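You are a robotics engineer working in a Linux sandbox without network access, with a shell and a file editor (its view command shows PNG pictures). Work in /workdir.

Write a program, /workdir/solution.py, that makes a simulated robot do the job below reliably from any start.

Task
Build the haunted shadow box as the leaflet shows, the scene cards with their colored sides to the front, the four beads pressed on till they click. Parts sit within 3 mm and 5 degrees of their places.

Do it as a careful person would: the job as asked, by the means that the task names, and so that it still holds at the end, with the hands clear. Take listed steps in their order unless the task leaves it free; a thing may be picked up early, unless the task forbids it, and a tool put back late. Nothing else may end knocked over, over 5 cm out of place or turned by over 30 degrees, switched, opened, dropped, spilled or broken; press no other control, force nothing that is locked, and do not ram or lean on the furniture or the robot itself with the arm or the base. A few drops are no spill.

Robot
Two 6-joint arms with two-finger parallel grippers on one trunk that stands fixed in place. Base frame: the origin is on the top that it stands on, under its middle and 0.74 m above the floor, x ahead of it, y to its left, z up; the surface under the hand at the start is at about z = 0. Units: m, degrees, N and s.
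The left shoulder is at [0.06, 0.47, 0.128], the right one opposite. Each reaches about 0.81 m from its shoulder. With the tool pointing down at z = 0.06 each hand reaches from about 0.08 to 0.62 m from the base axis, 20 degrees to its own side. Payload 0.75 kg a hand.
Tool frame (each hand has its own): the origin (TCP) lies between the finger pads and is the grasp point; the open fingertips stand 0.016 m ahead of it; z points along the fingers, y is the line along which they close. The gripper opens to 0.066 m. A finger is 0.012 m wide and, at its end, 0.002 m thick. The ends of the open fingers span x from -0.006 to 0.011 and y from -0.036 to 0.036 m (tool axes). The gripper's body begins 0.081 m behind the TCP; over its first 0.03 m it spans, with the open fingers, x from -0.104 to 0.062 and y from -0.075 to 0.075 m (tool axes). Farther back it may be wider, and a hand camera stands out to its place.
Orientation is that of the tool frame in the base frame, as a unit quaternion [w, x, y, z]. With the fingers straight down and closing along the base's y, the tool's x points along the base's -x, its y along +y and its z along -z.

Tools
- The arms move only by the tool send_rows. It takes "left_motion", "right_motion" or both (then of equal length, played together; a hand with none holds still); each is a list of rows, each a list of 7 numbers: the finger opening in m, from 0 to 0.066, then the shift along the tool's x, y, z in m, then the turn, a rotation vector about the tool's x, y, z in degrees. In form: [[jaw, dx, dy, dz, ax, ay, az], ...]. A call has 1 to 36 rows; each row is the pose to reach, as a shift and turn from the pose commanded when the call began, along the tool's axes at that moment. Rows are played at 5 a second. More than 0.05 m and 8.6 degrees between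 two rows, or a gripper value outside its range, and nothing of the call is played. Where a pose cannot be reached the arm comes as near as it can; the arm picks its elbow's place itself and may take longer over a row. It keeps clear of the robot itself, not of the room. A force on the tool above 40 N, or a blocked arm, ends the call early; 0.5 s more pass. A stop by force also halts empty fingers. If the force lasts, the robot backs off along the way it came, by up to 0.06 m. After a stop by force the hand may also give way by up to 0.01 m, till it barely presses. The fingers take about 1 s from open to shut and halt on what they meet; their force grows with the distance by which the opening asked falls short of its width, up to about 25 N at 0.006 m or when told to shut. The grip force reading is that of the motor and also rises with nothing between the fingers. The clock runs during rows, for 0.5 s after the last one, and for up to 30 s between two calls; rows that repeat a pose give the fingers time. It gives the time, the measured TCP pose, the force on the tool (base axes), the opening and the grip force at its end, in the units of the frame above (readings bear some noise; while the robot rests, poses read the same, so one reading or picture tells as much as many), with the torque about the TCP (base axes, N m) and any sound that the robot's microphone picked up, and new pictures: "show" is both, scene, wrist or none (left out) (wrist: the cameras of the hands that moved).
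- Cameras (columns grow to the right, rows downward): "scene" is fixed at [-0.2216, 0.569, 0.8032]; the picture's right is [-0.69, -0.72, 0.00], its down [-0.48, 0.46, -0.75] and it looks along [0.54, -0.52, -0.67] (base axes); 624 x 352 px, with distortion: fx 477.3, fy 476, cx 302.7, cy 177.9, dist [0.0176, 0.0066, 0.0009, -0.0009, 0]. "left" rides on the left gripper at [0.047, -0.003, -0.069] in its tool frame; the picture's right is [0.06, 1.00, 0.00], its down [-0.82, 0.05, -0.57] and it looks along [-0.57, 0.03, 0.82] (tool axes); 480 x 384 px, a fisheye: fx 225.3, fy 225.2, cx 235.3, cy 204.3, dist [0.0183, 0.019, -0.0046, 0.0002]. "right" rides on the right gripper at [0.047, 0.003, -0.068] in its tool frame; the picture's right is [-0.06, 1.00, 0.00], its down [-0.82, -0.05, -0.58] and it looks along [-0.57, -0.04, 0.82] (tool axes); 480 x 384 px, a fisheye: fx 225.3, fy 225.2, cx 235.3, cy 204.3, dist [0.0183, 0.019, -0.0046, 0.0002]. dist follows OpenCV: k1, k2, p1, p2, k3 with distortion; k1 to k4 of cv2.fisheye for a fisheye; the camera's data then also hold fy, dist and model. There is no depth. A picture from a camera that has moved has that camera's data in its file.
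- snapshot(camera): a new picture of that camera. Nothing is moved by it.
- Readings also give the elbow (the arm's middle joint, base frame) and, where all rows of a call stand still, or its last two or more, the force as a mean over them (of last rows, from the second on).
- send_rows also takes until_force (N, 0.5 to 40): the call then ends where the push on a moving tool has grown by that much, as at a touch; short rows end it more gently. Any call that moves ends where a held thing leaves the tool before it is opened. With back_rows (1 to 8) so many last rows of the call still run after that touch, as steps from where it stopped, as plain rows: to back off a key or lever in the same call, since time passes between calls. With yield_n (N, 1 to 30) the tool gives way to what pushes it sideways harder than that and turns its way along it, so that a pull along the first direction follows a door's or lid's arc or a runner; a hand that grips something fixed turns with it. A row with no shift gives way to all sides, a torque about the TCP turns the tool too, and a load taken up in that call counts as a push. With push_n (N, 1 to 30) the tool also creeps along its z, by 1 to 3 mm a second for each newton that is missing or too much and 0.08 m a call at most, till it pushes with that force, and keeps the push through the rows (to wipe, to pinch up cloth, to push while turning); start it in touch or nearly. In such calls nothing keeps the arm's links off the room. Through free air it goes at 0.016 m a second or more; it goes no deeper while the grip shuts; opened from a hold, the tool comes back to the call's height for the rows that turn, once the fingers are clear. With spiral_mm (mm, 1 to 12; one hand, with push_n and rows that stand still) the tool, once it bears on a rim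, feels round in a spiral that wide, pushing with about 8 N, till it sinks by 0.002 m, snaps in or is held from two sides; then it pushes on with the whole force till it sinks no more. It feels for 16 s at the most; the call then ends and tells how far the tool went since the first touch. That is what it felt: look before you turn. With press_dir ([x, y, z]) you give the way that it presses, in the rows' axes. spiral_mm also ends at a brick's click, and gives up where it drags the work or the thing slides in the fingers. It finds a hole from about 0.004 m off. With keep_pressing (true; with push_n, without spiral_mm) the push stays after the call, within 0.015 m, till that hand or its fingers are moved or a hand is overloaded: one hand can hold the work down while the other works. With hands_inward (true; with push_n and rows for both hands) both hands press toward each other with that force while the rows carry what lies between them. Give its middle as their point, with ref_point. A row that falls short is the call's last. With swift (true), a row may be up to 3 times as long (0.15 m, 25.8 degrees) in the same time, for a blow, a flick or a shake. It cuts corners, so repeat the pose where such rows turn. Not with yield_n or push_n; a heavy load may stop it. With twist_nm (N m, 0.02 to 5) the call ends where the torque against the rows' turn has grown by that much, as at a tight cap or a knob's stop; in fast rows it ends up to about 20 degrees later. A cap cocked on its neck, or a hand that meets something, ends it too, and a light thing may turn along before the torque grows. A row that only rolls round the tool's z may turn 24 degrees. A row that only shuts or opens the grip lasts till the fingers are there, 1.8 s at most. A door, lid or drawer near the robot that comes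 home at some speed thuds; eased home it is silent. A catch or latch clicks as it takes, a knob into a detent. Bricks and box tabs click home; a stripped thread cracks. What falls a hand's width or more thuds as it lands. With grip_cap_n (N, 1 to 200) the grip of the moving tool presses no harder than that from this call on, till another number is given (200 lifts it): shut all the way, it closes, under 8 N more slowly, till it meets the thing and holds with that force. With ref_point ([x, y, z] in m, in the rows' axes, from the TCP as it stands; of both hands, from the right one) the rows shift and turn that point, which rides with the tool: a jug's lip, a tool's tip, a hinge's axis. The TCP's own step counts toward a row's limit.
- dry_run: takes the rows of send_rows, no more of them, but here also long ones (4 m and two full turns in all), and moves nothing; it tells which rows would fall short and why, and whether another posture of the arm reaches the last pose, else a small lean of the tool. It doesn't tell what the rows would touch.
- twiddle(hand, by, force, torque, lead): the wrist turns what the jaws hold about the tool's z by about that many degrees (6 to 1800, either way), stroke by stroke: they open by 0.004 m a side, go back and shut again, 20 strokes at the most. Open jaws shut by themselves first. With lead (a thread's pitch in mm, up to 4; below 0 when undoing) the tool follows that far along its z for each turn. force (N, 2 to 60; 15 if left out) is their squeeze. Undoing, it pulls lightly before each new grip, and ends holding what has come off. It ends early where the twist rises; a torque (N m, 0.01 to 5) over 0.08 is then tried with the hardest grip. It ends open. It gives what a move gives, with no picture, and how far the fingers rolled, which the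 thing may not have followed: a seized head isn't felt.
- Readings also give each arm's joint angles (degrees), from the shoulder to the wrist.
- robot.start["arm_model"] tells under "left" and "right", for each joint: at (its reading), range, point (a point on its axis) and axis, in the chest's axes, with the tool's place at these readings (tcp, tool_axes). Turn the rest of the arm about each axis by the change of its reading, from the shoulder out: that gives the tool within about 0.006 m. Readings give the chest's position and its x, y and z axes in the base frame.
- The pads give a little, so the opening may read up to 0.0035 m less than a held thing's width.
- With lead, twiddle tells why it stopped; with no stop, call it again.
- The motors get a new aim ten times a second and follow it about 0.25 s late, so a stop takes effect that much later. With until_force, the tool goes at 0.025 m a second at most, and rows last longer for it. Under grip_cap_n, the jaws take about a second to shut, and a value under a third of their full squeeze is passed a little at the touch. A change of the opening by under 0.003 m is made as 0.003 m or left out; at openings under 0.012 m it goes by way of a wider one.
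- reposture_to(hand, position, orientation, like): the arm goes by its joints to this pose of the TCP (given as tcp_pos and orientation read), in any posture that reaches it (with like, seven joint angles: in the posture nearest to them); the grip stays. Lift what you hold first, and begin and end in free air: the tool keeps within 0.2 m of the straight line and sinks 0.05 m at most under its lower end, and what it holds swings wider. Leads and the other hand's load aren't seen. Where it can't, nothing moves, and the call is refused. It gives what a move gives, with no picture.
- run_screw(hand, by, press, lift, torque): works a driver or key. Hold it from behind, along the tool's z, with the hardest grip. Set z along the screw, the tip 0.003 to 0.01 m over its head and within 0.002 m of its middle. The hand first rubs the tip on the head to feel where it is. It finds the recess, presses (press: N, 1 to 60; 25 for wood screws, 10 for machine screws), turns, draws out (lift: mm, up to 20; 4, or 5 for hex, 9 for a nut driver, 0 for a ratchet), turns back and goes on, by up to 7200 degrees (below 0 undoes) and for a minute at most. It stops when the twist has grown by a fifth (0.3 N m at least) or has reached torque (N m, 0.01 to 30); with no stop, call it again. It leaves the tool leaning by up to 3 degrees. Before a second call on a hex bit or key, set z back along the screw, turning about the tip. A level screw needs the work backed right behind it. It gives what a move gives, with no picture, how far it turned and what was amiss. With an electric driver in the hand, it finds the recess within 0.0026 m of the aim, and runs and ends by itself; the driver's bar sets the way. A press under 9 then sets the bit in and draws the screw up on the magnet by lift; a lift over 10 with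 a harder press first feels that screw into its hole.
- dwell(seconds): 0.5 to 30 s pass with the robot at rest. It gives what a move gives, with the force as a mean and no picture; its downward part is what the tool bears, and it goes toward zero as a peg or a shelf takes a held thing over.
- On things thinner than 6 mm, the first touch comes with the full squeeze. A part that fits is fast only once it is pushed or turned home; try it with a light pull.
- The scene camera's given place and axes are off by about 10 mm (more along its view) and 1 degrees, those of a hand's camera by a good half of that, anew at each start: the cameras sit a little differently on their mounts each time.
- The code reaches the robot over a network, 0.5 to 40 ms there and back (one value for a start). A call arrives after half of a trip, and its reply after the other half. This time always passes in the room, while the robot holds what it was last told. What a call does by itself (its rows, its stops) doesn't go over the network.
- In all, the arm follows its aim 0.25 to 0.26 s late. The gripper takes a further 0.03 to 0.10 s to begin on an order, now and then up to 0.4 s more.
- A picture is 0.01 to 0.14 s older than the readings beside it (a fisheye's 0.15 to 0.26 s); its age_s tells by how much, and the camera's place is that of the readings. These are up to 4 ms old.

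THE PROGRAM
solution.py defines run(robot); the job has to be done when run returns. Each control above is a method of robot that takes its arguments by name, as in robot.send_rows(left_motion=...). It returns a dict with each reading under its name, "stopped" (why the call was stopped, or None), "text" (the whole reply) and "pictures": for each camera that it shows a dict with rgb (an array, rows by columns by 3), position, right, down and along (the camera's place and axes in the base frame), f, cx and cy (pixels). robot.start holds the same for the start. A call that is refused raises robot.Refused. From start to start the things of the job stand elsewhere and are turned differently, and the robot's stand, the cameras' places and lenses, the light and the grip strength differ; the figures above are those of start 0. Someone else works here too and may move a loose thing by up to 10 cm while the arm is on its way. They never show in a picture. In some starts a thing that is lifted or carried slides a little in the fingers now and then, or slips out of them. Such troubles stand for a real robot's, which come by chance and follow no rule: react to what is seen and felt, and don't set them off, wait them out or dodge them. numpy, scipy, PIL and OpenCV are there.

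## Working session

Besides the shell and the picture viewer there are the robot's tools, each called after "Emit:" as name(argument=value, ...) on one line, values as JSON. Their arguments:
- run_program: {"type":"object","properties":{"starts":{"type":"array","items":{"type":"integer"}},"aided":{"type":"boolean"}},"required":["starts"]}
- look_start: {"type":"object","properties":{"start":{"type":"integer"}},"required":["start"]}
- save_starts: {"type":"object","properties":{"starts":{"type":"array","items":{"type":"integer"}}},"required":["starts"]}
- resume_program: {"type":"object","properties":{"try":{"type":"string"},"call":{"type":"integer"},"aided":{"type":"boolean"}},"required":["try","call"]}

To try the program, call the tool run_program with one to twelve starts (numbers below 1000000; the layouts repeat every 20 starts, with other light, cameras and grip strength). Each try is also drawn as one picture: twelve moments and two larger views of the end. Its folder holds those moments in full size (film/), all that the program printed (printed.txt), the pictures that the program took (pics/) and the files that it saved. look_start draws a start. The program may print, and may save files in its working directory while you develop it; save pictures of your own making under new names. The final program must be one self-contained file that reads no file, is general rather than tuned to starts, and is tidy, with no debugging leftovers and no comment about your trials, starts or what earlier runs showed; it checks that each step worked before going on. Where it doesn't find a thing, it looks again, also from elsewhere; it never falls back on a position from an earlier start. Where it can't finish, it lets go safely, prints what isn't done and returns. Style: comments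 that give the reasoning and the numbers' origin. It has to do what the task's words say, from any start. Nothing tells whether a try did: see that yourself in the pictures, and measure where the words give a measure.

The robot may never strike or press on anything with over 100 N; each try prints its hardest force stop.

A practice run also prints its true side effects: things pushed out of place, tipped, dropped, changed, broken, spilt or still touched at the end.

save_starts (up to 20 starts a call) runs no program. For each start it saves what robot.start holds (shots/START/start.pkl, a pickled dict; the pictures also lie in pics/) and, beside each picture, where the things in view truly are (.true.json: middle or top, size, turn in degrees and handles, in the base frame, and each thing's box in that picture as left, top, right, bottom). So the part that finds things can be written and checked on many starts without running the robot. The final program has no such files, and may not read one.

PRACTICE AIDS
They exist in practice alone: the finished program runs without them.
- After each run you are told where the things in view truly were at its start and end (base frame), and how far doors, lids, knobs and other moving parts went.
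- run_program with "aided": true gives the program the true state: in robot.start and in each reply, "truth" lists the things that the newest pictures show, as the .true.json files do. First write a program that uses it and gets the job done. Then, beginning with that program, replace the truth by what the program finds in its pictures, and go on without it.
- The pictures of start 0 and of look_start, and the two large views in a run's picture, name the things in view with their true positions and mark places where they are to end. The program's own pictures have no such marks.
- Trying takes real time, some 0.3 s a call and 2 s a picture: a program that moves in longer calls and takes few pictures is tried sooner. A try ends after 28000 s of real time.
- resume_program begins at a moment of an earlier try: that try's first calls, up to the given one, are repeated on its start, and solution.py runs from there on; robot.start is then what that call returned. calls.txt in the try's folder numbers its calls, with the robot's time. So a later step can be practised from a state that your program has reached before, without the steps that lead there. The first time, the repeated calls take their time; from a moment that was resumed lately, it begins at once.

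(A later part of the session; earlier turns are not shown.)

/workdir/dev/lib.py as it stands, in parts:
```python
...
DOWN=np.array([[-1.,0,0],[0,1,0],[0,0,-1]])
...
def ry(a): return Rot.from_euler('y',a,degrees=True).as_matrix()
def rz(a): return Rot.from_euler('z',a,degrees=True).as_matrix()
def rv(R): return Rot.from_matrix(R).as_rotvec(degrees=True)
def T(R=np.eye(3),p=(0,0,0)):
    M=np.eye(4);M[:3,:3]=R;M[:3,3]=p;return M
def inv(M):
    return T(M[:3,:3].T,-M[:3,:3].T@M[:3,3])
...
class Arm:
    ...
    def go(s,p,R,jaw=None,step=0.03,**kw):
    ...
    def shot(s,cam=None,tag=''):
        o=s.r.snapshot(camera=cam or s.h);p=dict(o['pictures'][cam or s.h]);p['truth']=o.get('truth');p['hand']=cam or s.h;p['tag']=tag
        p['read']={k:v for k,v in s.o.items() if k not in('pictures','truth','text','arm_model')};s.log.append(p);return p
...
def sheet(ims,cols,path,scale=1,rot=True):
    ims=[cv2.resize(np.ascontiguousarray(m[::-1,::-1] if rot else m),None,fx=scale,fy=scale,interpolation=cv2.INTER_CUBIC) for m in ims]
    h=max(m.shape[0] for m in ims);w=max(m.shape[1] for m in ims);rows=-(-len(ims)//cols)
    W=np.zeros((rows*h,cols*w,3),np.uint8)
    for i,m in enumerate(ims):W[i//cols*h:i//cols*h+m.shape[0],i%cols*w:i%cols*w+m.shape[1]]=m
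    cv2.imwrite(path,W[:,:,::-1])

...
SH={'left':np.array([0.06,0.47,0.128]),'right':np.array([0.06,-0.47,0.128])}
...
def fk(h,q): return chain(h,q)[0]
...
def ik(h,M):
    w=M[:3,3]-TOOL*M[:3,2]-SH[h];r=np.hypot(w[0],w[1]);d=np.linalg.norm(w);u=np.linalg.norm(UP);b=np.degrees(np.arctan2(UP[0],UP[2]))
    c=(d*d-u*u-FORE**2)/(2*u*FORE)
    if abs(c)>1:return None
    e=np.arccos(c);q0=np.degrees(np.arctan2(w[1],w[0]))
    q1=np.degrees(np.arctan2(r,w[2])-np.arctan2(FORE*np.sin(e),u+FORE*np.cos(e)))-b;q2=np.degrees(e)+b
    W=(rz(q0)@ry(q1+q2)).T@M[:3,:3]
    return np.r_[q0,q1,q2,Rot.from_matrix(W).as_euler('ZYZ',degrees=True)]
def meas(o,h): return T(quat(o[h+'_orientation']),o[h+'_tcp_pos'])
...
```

View /workdir/v/b.png

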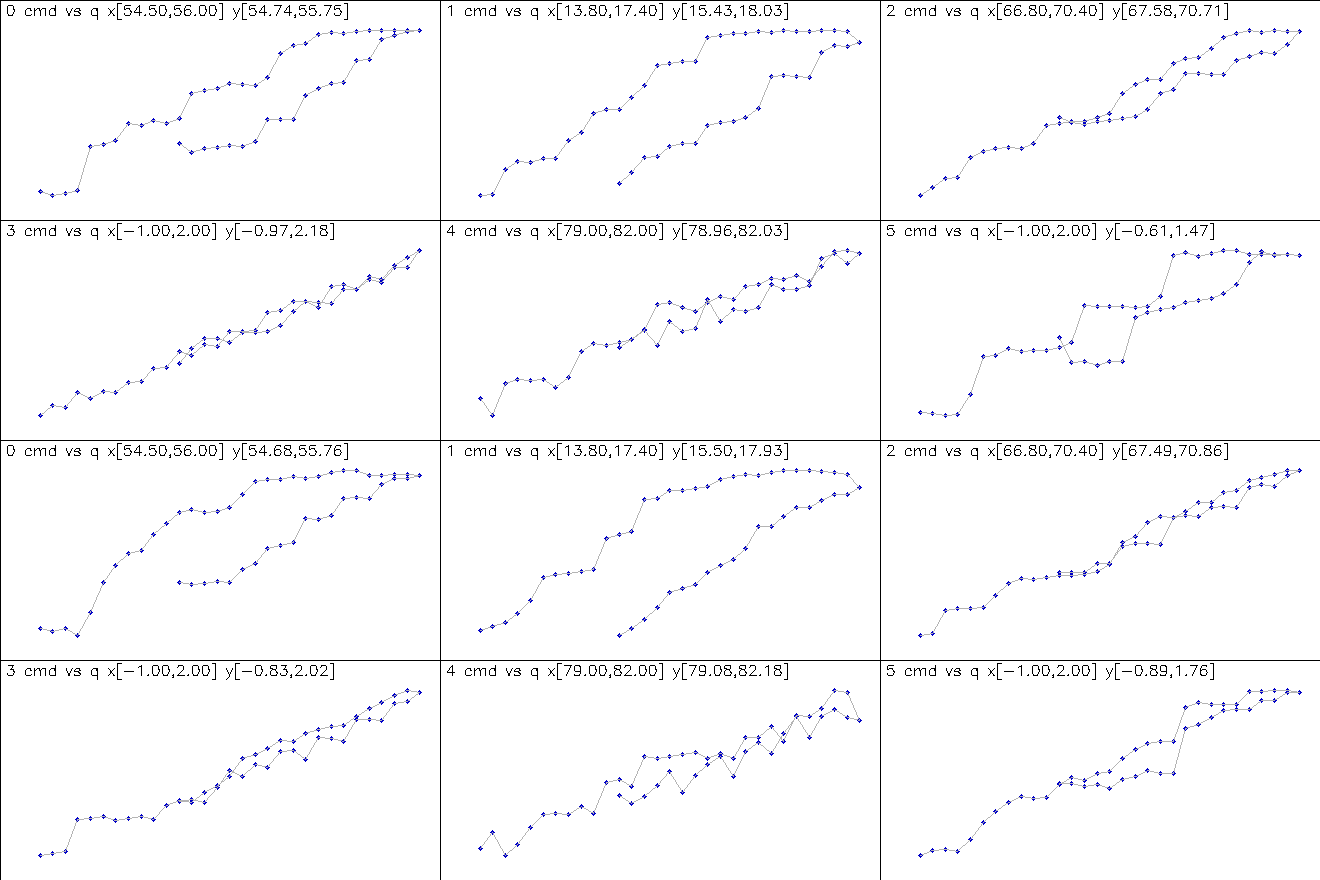

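```bash
cd /workdir
cat >> dev/lib.py <<'EOF'
def aim(h,p,yaw=0,tilt=0):
    """tool at p, turned by yaw, fingers leaning away from the shoulder by tilt"""
    d=np.array(p[:2])-SH[h][:2];d/=np.linalg.norm(d)
    return Rot.from_rotvec(np.array([d[1],-d[0],0])*np.radians(tilt)).as_matrix()@rz(yaw)@DOWN
def reach(h,p,R): return np.linalg.norm(np.array(p)-TOOL*R[:,2]-SH[h])
EOF
cat > solution.py <<'EOF'
import sys; sys.path.insert(0,'/workdir/dev')
from lib import *
def run(robot):
    sys.stdout=open('dbg.txt','w')
    log=[];rec=[]
    R=Arm(robot,'right',log);L=Arm(robot,'left',log)
    def v(A,p,yaw=0,tilt=0,tag='',jaw=None,pitch=0):
        while True:
            Q=ry(pitch)@aim(A.h,p,yaw,tilt)
            if reach(A.h,p,Q)<0.595 and ik(A.h,T(Q,p))[4]<122: break
            tilt+=2
        A.go(p,Q,jaw=jaw);A.shot(tag=tag)
    R.go([0.3,-0.3,0.25],DOWN)
    for n in (1,3,3,3,3,8,8):
        o=robot.send_rows(right_motion=[[0.066,0,0,0,0,0,0]]*n);print('zero',n,o['right_tcp_pos'],o['right_orientation'])
    for n in (1,1,1,1,3,3,3,3,8,8):
        o=robot.send_rows(right_motion=[[0.066,0,0,0.00002,0,0,0]]*n);print('tiny',n,o['right_tcp_pos'],o['right_orientation'])
    for n in (1,1,1,1,1,1):
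        o=robot.send_rows(right_motion=[[0.066,0,0,0.0002,0,0,0]]*n,until_force=20);print('until',n,o['right_tcp_pos'],o['right_orientation'])
    for p,yaw,t in [((.32,-.32,.2),0,0),((.3,-.3,.12),0,0),((.36,-.28,.1),0,0),((.38,-.40,.11),0,0),((.26,-.38,.09),0,0),((.26,-.26,.09),0,0),((.2,-.3,.07),0,0),((.19,-.39,.06),0,0),((.18,-.26,.06),0,0),
                ((.28,-.3,.11),70,0),((.38,-.3,.11),70,0),((.33,-.3,.11),-70,0),((.36,-.3,.12),150,0),((.26,-.3,.12),150,0),((.3,-.3,.22),60,0)]:
        v(R,p,yaw,t,'tray')
    for p,yaw,t in [((.33,-.05,.2),0,10),((.33,-.1,.2),60,10),((.28,-.05,.19),0,0),((.38,-.05,.19),0,20),((.33,-.05,.12),0,0),((.36,-.05,.1),0,0),((.31,-.05,.1),0,0),((.33,-.05,.2),0,10),((.33,-.05,.2),90,10),((.33,-.05,.2),150,10),((.27,-.12,.18),60,0),((.27,-.12,.18),0,0),((.2,-.1,.2),0,0),((.18,-.05,.12),0,10)]:
        v(R,p,yaw,t,'base')
    R.go([0.2,-0.1,0.25],DOWN);R.go([0.25,-0.3,0.25],DOWN)
    for j in (0.05,0.036,0.016,0.004,0.0):
        R.go(R.p,R.R,jaw=j);R.go(R.p,R.R);R.shot(tag='jaw')
    L.go(L.p*[1,1,0]+[0,0,0.26],DOWN)
    for p,yaw,t in [((.33,.24,.25),0,0),((.33,.2,.16),0,0),((.25,.2,.16),0,0),((.39,.2,.16),0,0),((.27,.33,.16),0,0),((.39,.33,.16),0,0),((.33,.28,.17),0,0),((.33,.28,.17),-90,0),((.33,.2,.17),-90,0),((.33,.25,.17),-150,0),((.3,.25,.2),-60,0),((.3,.3,.17),80,0),((.26,.3,.17),80,0),((.2,.25,.2),0,0),((.17,.2,.13),0,20)]:
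        v(L,p,yaw,t,'rack')
    L.go([0.2,0.2,0.25],DOWN)
    for p,yaw,t in [((.33,0,.2),0,15),((.33,0.03,.2),-70,15),((.3,0,.2),0,15)]:
        v(L,p,yaw,t,'base')
    pickle.dump(log,open('log.pkl','wb'))
EOF
```

```text
(no output)
```

Emit:
run_program(starts=[0], aided=true)

```text
start 0: the program ran to its end; ended at 152 s after 137 calls; force stops 0; side effects: none; picture: runs/007_start0/film.png
truly, at the start (base frame, m): shadow box base middle [0.336, -0.047, 0.073], turned -86.0 degrees; grooved wall middle [0.261, 0.33, 0.067], turned -90.0 degrees; grooved wall middle [0.385, 0.33, 0.067], turned -90.0 degrees; white scene card middle [0.371, 0.195, 0.059], turned -90.0 degrees; green scene card middle [0.231, 0.195, 0.059], turned -90.0 degrees; black scene card middle [0.415, 0.195, 0.059], turned -90.0 degrees; purple scene card middle [0.323, 0.195, 0.059], turned -90.0 degrees; blue scene card middle [0.277, 0.195, 0.059], turned -90.0 degrees; battery candle middle [0.364, -0.415, 0.041], turned -82.0 degrees; battery candle middle [0.432, -0.406, 0.041], turned -82.0 degrees; shadow box roof middle [0.372, -0.277, 0.032], turned -82.0 degrees; ghost figure middle [0.283, -0.351, 0.032], turned -82.0 degrees; pumpkin figure middle [0.266, -0.226, 0.03], turned -82.0 degrees; cat figure middle [0.275, -0.288, 0.034], turned -82.0 degrees; bat figure middle [0.292, -0.418, 0.027], turned -82.0 degrees; cap bead middle [0.217, -0.242, 0.028], turned 98.0 degrees
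truly, at the end (base frame, m): shadow box base middle [0.336, -0.047, 0.073], turned -86.0 degrees; grooved wall middle [0.261, 0.33, 0.067], turned -90.0 degrees; grooved wall middle [0.385, 0.33, 0.067], turned -90.0 degrees; white scene card middle [0.371, 0.195, 0.059], turned -90.0 degrees; green scene card middle [0.231, 0.195, 0.059], turned -90.0 degrees; black scene card middle [0.415, 0.195, 0.059], turned -90.0 degrees; purple scene card middle [0.323, 0.195, 0.059], turned -90.0 degrees; blue scene card middle [0.277, 0.195, 0.059], turned -90.0 degrees; battery candle middle [0.371, -0.417, 0.041], turned -82.0 degrees; battery candle middle [0.437, -0.404, 0.041], turned -82.0 degrees; shadow box roof middle [0.376, -0.275, 0.032], turned -82.0 degrees; ghost figure middle [0.288, -0.35, 0.032], turned -82.0 degrees; pumpkin figure middle [0.27, -0.225, 0.03], turned -82.0 degrees; cat figure middle [0.279, -0.287, 0.034], turned -82.0 degrees; bat figure middle [0.298, -0.417, 0.027], turned -81.0 degrees; cap bead middle [0.221, -0.241, 0.028], turned 98.0 degrees
```

```bash
cd /workdir/dev; grep -v cmd ../runs/007_start0/dbg.txt | head -40; python3 -c "
from lib import *
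log=pickle.load(open('../runs/007_start0/log.pkl','rb'))
print(len(log))
sheet([p['rgb'] for p in log[:15]],4,'../v/b.png',1)
sheet([p['rgb'] for p in log[15:31]],4,'../v/a.png',1)
"
```

```text
zero 1 [0.3, -0.2979, 0.2528] [-0.002, -0.002, 1.0, -0.002]
zero 3 [0.3, -0.2981, 0.2527] [-0.002, -0.002, 1.0, -0.002]
zero 3 [0.3, -0.2982, 0.2525] [-0.002, -0.002, 1.0, -0.002]
zero 3 [0.2996, -0.2983, 0.2522] [-0.002, -0.002, 1.0, -0.002]
zero 3 [0.2996, -0.2984, 0.2521] [-0.002, -0.002, 1.0, -0.002]
zero 8 [0.2996, -0.2985, 0.252] [-0.002, -0.002, 1.0, -0.002]
zero 8 [0.2995, -0.2987, 0.2519] [-0.002, -0.002, 1.0, -0.002]
tiny 1 [0.2995, -0.2987, 0.2518] [-0.002, -0.002, 1.0, -0.002]
tiny 1 [0.2995, -0.2987, 0.2518] [-0.002, -0.002, 1.0, -0.002]
tiny 1 [0.2995, -0.2988, 0.2517] [-0.002, -0.002, 1.0, -0.002]
tiny 1 [0.2995, -0.2988, 0.2517] [-0.002, -0.002, 1.0, -0.002]
tiny 3 [0.2995, -0.2986, 0.2517] [-0.002, -0.002, 1.0, -0.002]
tiny 3 [0.2995, -0.2987, 0.2516] [-0.002, -0.002, 1.0, -0.002]
tiny 3 [0.2995, -0.2987, 0.2516] [-0.002, -0.001, 1.0, -0.002]
tiny 3 [0.2995, -0.2988, 0.2516] [-0.002, -0.001, 1.0, -0.002]
tiny 8 [0.2995, -0.2989, 0.2515] [-0.002, -0.001, 1.0, -0.002]
tiny 8 [0.2995, -0.2989, 0.2515] [-0.002, -0.001, 1.0, -0.002]
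until 1 [0.2995, -0.2989, 0.2515] [-0.002, -0.001, 1.0, -0.002]
until 1 [0.2999, -0.2987, 0.2514] [-0.002, -0.001, 1.0, -0.002]
until 1 [0.2999, -0.2987, 0.2514] [-0.002, -0.001, 1.0, -0.002]
until 1 [0.3003, -0.2986, 0.2503] [-0.001, -0.001, 1.0, -0.001]
until 1 [0.3003, -0.2987, 0.2501] [-0.002, -0.001, 1.0, -0.001]
until 1 [0.3002, -0.2987, 0.25] [-0.002, -0.001, 1.0, -0.001]
52
```

View /workdir/v/b.png

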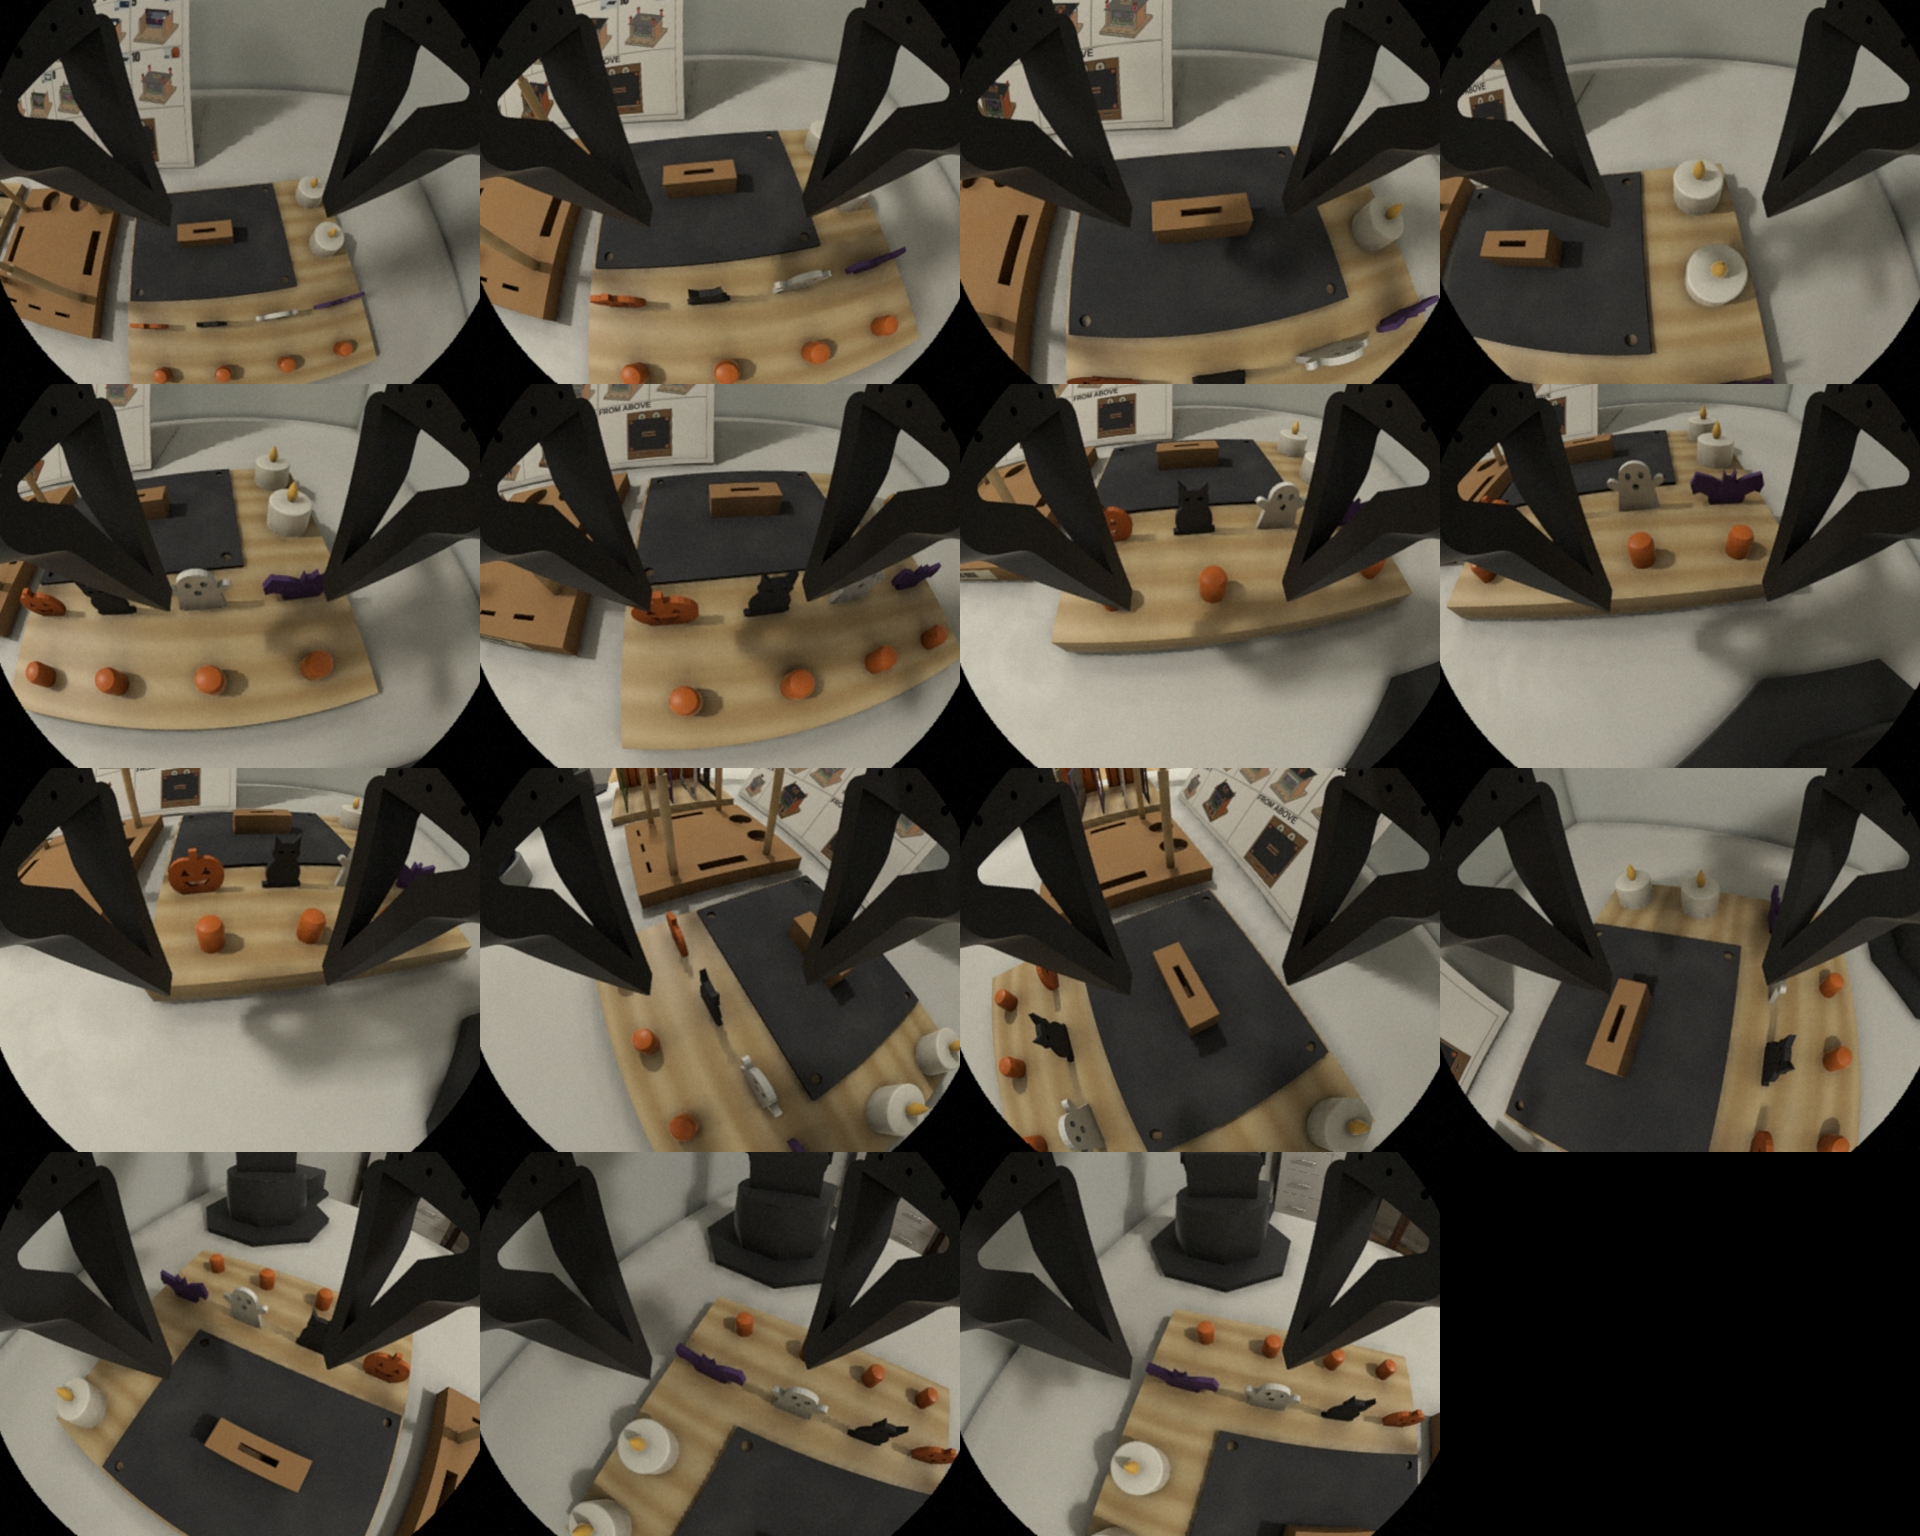

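```bash
cd /workdir/dev; grep -v -e ^zero -e ^tiny -e ^until ../runs/007_start0/dbg.txt | head -20 | cut -c1-150; python3 -c "
from lib import *
log=pickle.load(open('../runs/007_start0/log.pkl','rb'))
for i,p in enumerate(log[:17]): print(i,[t['centre'] for t in p['truth'] if 'roof' in t['name'] or 'candle' in t['name']])
sheet([log[i]['rgb'] for i in (15,16,17,19,20,21,23,24,25,28,31,33)],4,'../v/a.png',1)
sheet([log[i]['rgb'] for i in (34,35,38,39,41,42,43,44,45,46,48,50)],4,'../v/b.png',1)
"
```

```text
right cmd [ 0.3  -0.3   0.25] err [-0.1  2.3  2.9] [-0.23  0.23  0.23] None [1.8, 2.1, 2.9] [35.7, -11.8, 0.0, 98.2, 0.0, 93.9, 35.5]
right cmd [ 0.32 -0.32  0.2 ] err [-1.2 -1.   1.6] [ 0.34 -0.34  0.11] None [0.7, 0.6, 2.5] [29.9, -11.4, 0.0, 107.7, 0.1, 83.3, 29.7]
right cmd [ 0.3  -0.3   0.12] err [ 1.8 -0.8  2.7] [ 0.46 -0.34  0.23] None [1.0, -1.2, 1.7] [34.9, -8.4, 0.0, 120.2, 0.2, 67.8, 34.6]
right cmd [ 0.36 -0.28  0.1 ] err [-6.4 -0.7 -1.5] [-0.23  0.46  0.11] None [-3.3, -2.5, 0.1] [32.8, 3.7, 0.0, 111.0, 0.1, 65.8, 32.6]
right cmd [ 0.38 -0.4   0.11] err [ 1.8  3.2 -4.2] [0.11 0.34 0.  ] None [3.7, 1.6, -0.7] [12.7, -0.4, 0.0, 114.6, 0.2, 66.2, 12.6]
right cmd [ 0.26 -0.38  0.09] err [ 3.7  1.1 -1.2] [0.23 0.   0.11] None [3.9, -0.1, 0.6] [23.9, -18.9, 0.0, 137.3, 0.2, 61.6, 23.6]
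right cmd [ 0.26 -0.26  0.09] err [-0.8 -3.  -2.4] [-0.34  0.11  0.11] None [-2.4, -3.8, -0.6] [46.2, -6.4, 0.0, 125.3, -0.1, 61.3, 46.1]
right cmd [ 0.2  -0.3   0.07] err [3.4 0.9 0.4] [-0.11 -0.11  0.11] None [2.0, 3.3, 0.5] [50.1, -16.7, 0.0, 139.4, -0.2, 57.3, 50.1]
right cmd [ 0.19 -0.39  0.06] err [3.  2.9 1.4] [ 0.23 -0.46  0.  ] None [2.2, 2.5, -0.5] [32.0, -30.7, 0.0, 151.8, -0.1, 58.3, 31.9]
right cmd [ 0.18 -0.26  0.06] err [ 0.4 -4.6 -0.5] [-0.46 -0.11  0.11] None [-1.4, -3.8, 0.3] [59.9, -12.1, 0.0, 137.7, -0.4, 54.8, 59.9]
right cmd [ 0.28 -0.3   0.11] err [-1.6 -1.  -2.1] [-0.23  0.12 -0.36] None [-3.4, -1.9, -1.6] [37.9, -10.3, 0.0, 125.2, -0.2, 65.5, -31.8]
right cmd [ 0.38 -0.3   0.11] err [-2.3 -0.4 -1.4] [-0.36  0.31 -0.36] None [-4.3, -2.1, -0.8] [28.1, 4.7, 0.0, 107.6, -0.1, 68.2, -41.5]
right cmd [ 0.33 -0.3   0.11] err [ 2.5  0.  -2.9] [-0.03  0.16  0.11] None [3.9, 2.2, 0.7] [31.9, -2.1, 0.0, 116.4, 0.0, 66.0, 101.8]
right cmd [ 0.36 -0.3   0.12] err [-16.3  -2.4  -7.5] [ 0.3   0.17 65.53] None [-4.1, -2.4, -0.5] [30.4, -1.1, 0.0, 114.1, 0.3, 67.2, 174.7]
right cmd [ 0.26 -0.3   0.12] err [ 44.7 -89.   -4.9] [ 0.2  -0.18 64.8 ] None [2.9, 0.8, 0.6] [18.1, -14.7, 0.0, 127.9, 0.3, 66.6, 163.2]
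right cmd [ 0.3  -0.3   0.22] err [  3. -89. -95.] [ 1.2900e+00 -1.2000e-01  1.4248e+02] None [-1.4, -0.5, -2.7] [17.9, -15.1, 0.0, 126.3, 0.7, 69.6, 
right cmd [ 0.33 -0.05  0.2 ] err [ -26.2 -342.1  -72.6] [   4.62   14.17 -157.89] None [3.4, 1.3, 0.2] [17.1, -15.6, 0.0, 126.3, 0.9, 69.6, 175.2]
right cmd [ 0.33 -0.1   0.2 ] err [ -45.3 -251.2  -65.2] [   4.14   13.98 -159.06] None [-1.0, -0.5, -1.8] [26.9, -16.0, 0.0, 125.2, 1.4, 71.9, 125.9]
right cmd [ 0.28 -0.05  0.19] err [  67.1 -325.2  -68.3] [   3.87   14.37 -157.86] None [-4.2, -0.5, -0.5] [11.6, -8.7, 0.0, 121.4, 11.3, 64.8, 165.4]
right cmd [ 0.38 -0.05  0.19] err [ -79.5 -346.4  -73.2] [  10.19   25.45 -156.79] None [3.9, 0.4, 0.3] [16.8, -14.7, 0.0, 127.6, 0.4, 68.8, 175.2]
0 [[0.364, -0.415, 0.041], [0.432, -0.406, 0.041], [0.372, -0.277, 0.032]]
1 [[0.364, -0.415, 0.041], [0.432, -0.406, 0.041], [0.372, -0.277, 0.032]]
2 [[0.364, -0.415, 0.041], [0.432, -0.406, 0.041], [0.372, -0.277, 0.032]]
3 [[0.364, -0.415, 0.041], [0.432, -0.406, 0.041], [0.372, -0.277, 0.032]]
4 [[0.364, -0.415, 0.041], [0.432, -0.406, 0.041], [0.372, -0.277, 0.032]]
5 [[0.364, -0.415, 0.041], [0.432, -0.406, 0.041], [0.372, -0.277, 0.032]]
6 [[0.364, -0.415, 0.041], [0.432, -0.406, 0.041], [0.372, -0.277, 0.032]]
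7 [[0.364, -0.415, 0.041], [0.432, -0.406, 0.041], [0.372, -0.277, 0.032]]
8 [[0.364, -0.415, 0.041], [0.432, -0.406, 0.041], [0.372, -0.277, 0.032]]
9 [[0.364, -0.415, 0.041], [0.432, -0.406, 0.041], [0.372, -0.277, 0.032]]
10 [[0.364, -0.415, 0.041], [0.432, -0.406, 0.041], [0.372, -0.277, 0.032]]
11 [[0.364, -0.415, 0.041], [0.432, -0.406, 0.041], [0.372, -0.277, 0.032]]
12 [[0.364, -0.415, 0.041], [0.432, -0.406, 0.041], [0.372, -0.277, 0.032]]
13 [[0.364, -0.415, 0.041], [0.432, -0.406, 0.041], [0.372, -0.277, 0.032]]
14 [[0.364, -0.415, 0.041], [0.432, -0.406, 0.041], [0.372, -0.277, 0.032]]
15 [[0.364, -0.415, 0.041], [0.432, -0.406, 0.041], [0.372, -0.277, 0.032]]
16 [[0.364, -0.415, 0.041], [0.432, -0.406, 0.041], [0.372, -0.277, 0.032]]
```

View /workdir/v/a.png

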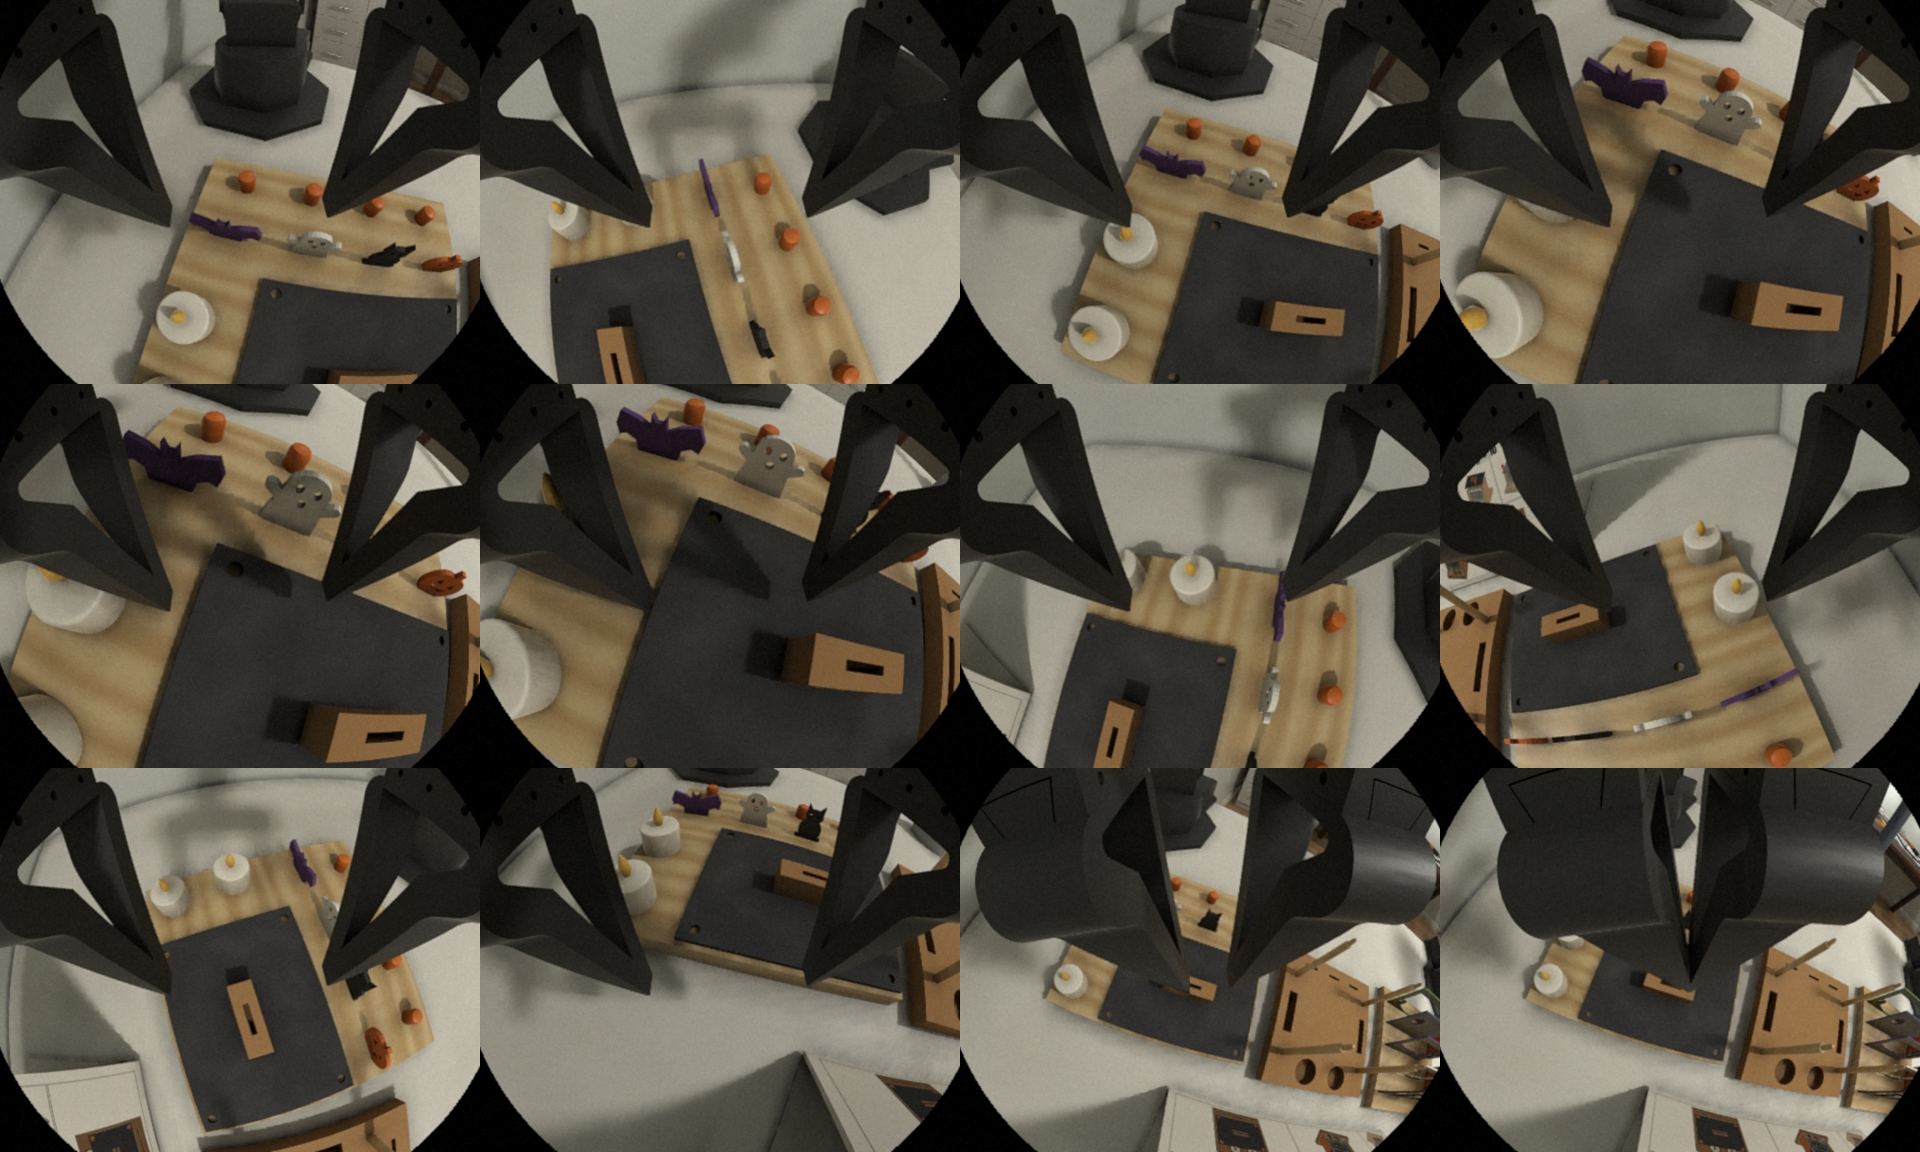

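View /workdir/v/b.png

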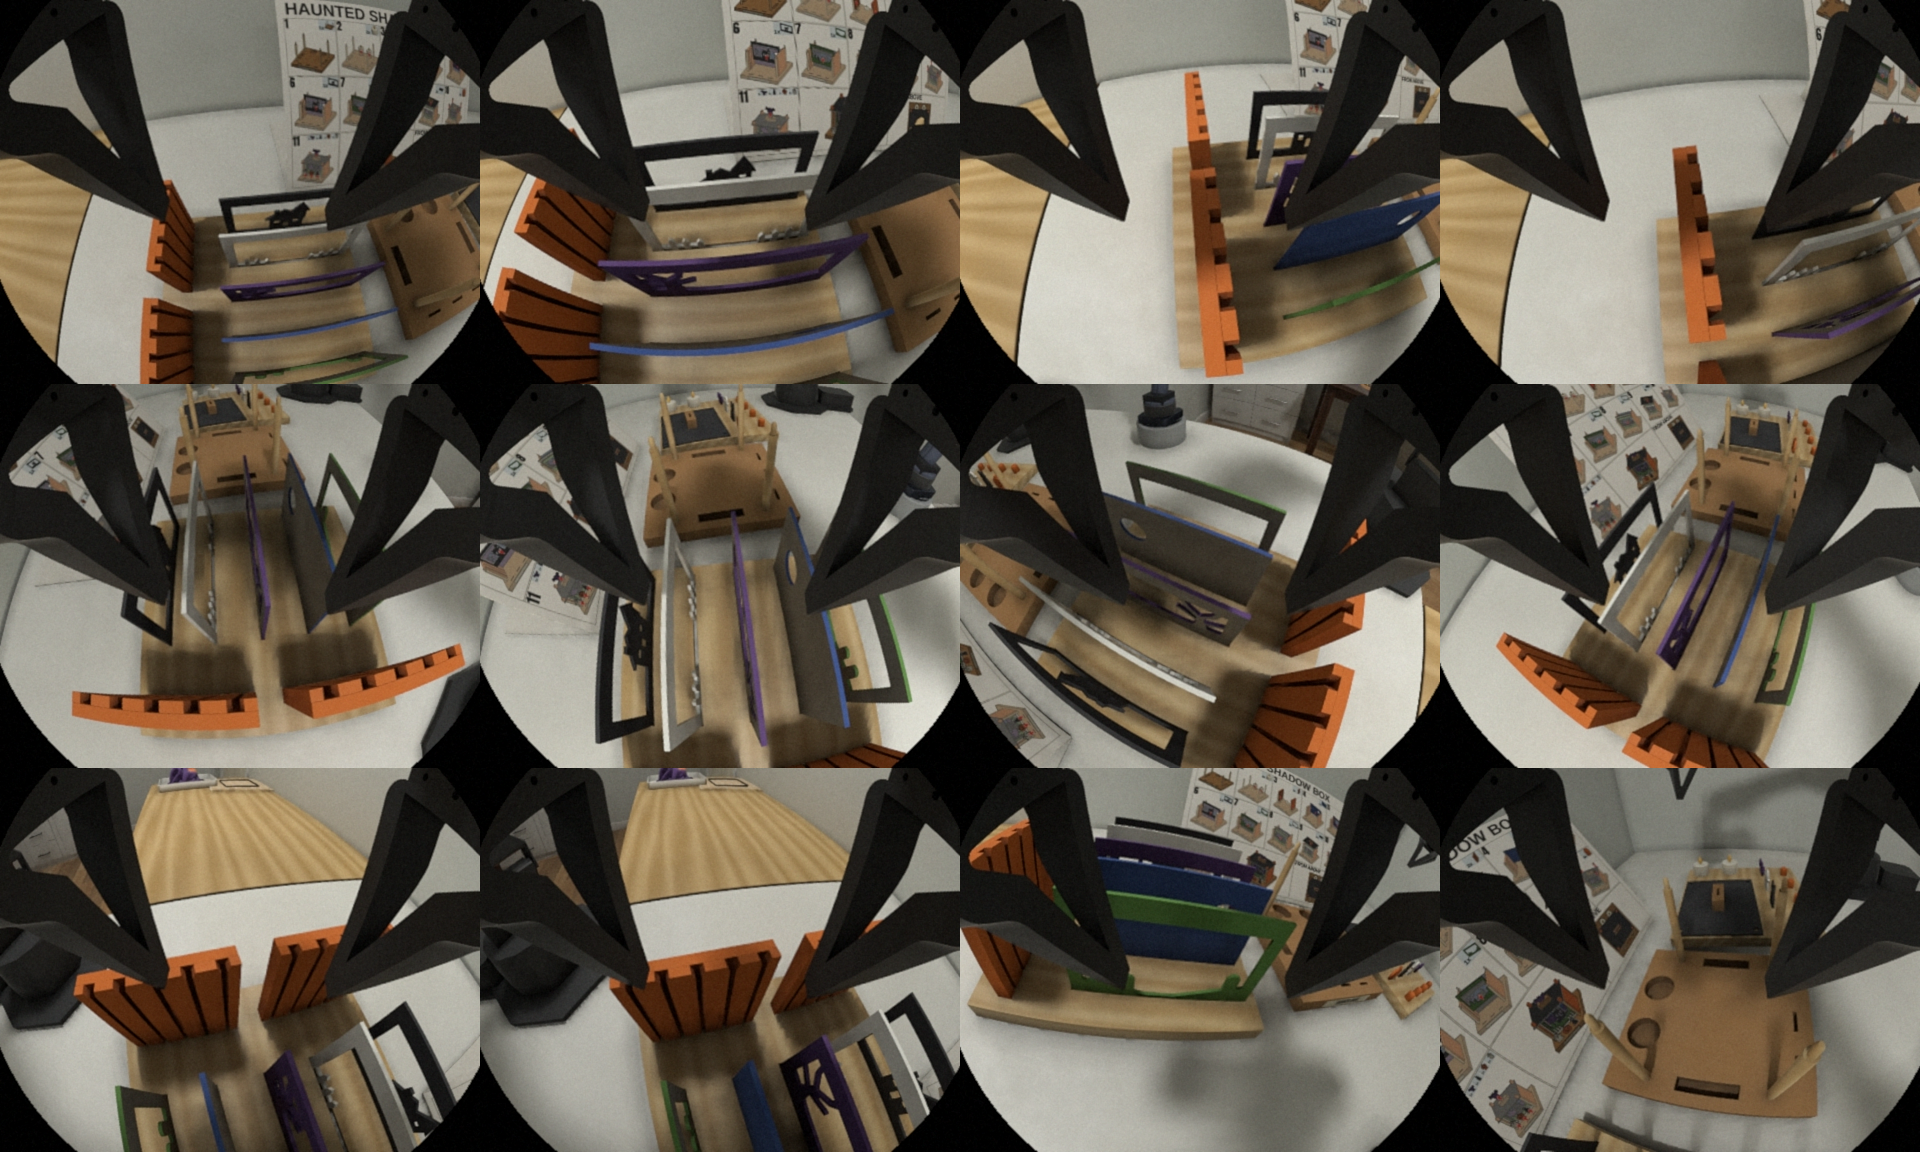

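```bash
cd /workdir
cat >> dev/lib.py <<'EOF'
class JArm(Arm):
    def __init__(s,robot,h,log):
        Arm.__init__(s,robot,h,log);s.q=ik(h,meas(robot.start,h));s.sync(s.q+[0,-3,0,0,3,0])
    def sync(s,q):
        M=fk(s.h,q);s.o=s.r.reposture_to(hand=s.h,position=list(M[:3,3]),orientation=list(np.roll(Rot.from_matrix(M[:3,:3]).as_quat(),1)));s.q=np.array(q,float)
    def play(s,Ms,**kw):
        C=inv(fk(s.h,s.q));rows=[[s.jaw,*map(float,(C@M)[:3,3]),*map(float,rv((C@M)[:3,:3]))] for M in Ms]
        s.o=s.r.send_rows(**{s.h+'_motion':rows},**kw);s.q=ik(s.h,Ms[-1])
        if s.o['stopped'] or 'short' in s.o['text']:print(s.o['text'])
        return s.o
    def goq(s,q,jaw=None,hold=2,**kw):
        if jaw is not None:s.jaw=jaw
        q0=s.q.copy()
        for n in range(1,80):
            Ms=[fk(s.h,q0+(q-q0)*k/n) for k in range(n+1)]
            D=[inv(a)@b for a,b in zip(Ms,Ms[1:])]
            if max(np.linalg.norm(d[:3,3]) for d in D)<0.035 and max(np.linalg.norm(rv(d[:3,:3])) for d in D)<8:break
        Ms=Ms[1:]
        while len(Ms)>18: s.play(Ms[:18]);Ms=Ms[18:]
        return s.play(Ms+[Ms[-1]]*hold,**kw)
    def go(s,p,R,**kw):
        q=ik(s.h,T(R,p));assert q is not None and abs(q[5])<172 and q[4]<124,q
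        return s.goq(q,**kw)
EOF
cat > solution.py <<'EOF'
import sys; sys.path.insert(0,'/workdir/dev')
from lib import *
def run(robot):
    sys.stdout=open('dbg.txt','w')
    log=[];rec=[]
    R=JArm(robot,'right',log);L=JArm(robot,'left',log)
    def v(A,p,yaw=0,tilt=0,tag='',jaw=None,pitch=0):
        while True:
            Q=ry(pitch)@aim(A.h,p,yaw,tilt)
            if reach(A.h,p,Q)<0.595 and ik(A.h,T(Q,p))[4]<122: break
            tilt+=2
        A.go(p,Q,jaw=jaw);A.shot(tag=tag)
    def note(A,tag): rec.append((tag,A.h,A.q.copy(),{k:v for k,v in A.o.items() if k not in('pictures','truth')}))
    L.go([0.3,0.35,0.25],DOWN)
    R.go([0.3,-0.3,0.25],DOWN)
    b=[t for t in robot.start['truth'] if 'base' in t['name']][0]['centre'];d=np.array([b[0]-.336,b[1]+.047,0])
    for p,yaw,t in [((.33,-.05,.2),0,10),((.33,-.1,.2),60,10),((.28,-.05,.19),0,0),((.38,-.05,.19),0,20),((.33,-.05,.13),0,0),((.36,-.05,.11),0,0),((.31,-.05,.11),0,0),((.33,-.05,.2),0,10),((.33,-.05,.2),90,10),((.33,-.05,.2),150,10),((.4,-.1,.18),150,10),((.4,-.12,.18),90,0),((.27,-.12,.18),60,0),((.27,-.12,.18),0,0),((.27,-.05,.18),-70,0),((.33,-.12,.18),-70,0),((.2,-.1,.2),0,0),((.2,-.05,.12),0,10),((.2,-.05,.07),0,0),((.2,-.12,.15),20,30)]:
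        v(R,p+d,yaw,t,'base')
    R.go([0.17,-0.1,0.2],DOWN)
    R.go([0.13,-0.17,0.12],DOWN)
    for j in (0.066,0.05,0.036,0.026,0.016,0.008,0.004,0.0):
        R.goq(R.q,jaw=j,hold=4);R.shot(tag='jaw')
    # jitter against step size
    M0=fk('right',R.q)
    for a in (0.0001,0.0003,0.001,0.003):
        for k in range(8):
            R.play([T(p=[0,0,a*(k%2)])@M0]*3);note(R,f'jit{a}')
    R.go([0.13,-0.12,0.03],DOWN)
    for z in np.arange(0.025,-0.05,-0.005):
        R.go([0.13,-0.12,z],DOWN);note(R,'press')
    R.go([0.13,-0.12,0.06],DOWN);note(R,'free')
    o=robot.send_rows(right_motion=[[0,0,0,0.01*k,0,0,0] for k in range(1,9)],until_force=3);print(o['text'])
    o=robot.send_rows(right_motion=[[0,0,0,0,0,0,0]]*10,push_n=15);print(o['text'])
    o=robot.send_rows(right_motion=[[0,0,0,-0.01*k,0,0,0] for k in range(1,6)]);print(o['text'])
    R.sync(ik('right',T(DOWN,[0.15,-0.2,0.2])))
    R.go([0.3,-0.3,0.25],DOWN)
    for p,yaw,t in [((.33,0,.2),0,15),((.33,0.03,.2),-70,15),((.3,0,.2),0,15),((.27,0.03,.18),-70,0),((.39,0.05,.18),-70,0),((.39,0.05,.18),-140,0),((.25,0.05,.2),0,0),((.15,0.15,.2),0,0)]:
        v(L,p+d,yaw,t,'base')
    for j in (0.066,0.05,0.036,0.026,0.016,0.008,0.004,0.0):
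        L.go([0.1,0.15,0.12],DOWN,jaw=j,hold=4);L.shot(tag='jaw')
    pickle.dump(log,open('log.pkl','wb'));pickle.dump(rec,open('rec.pkl','wb'))
EOF
```

```text
(no output)
```

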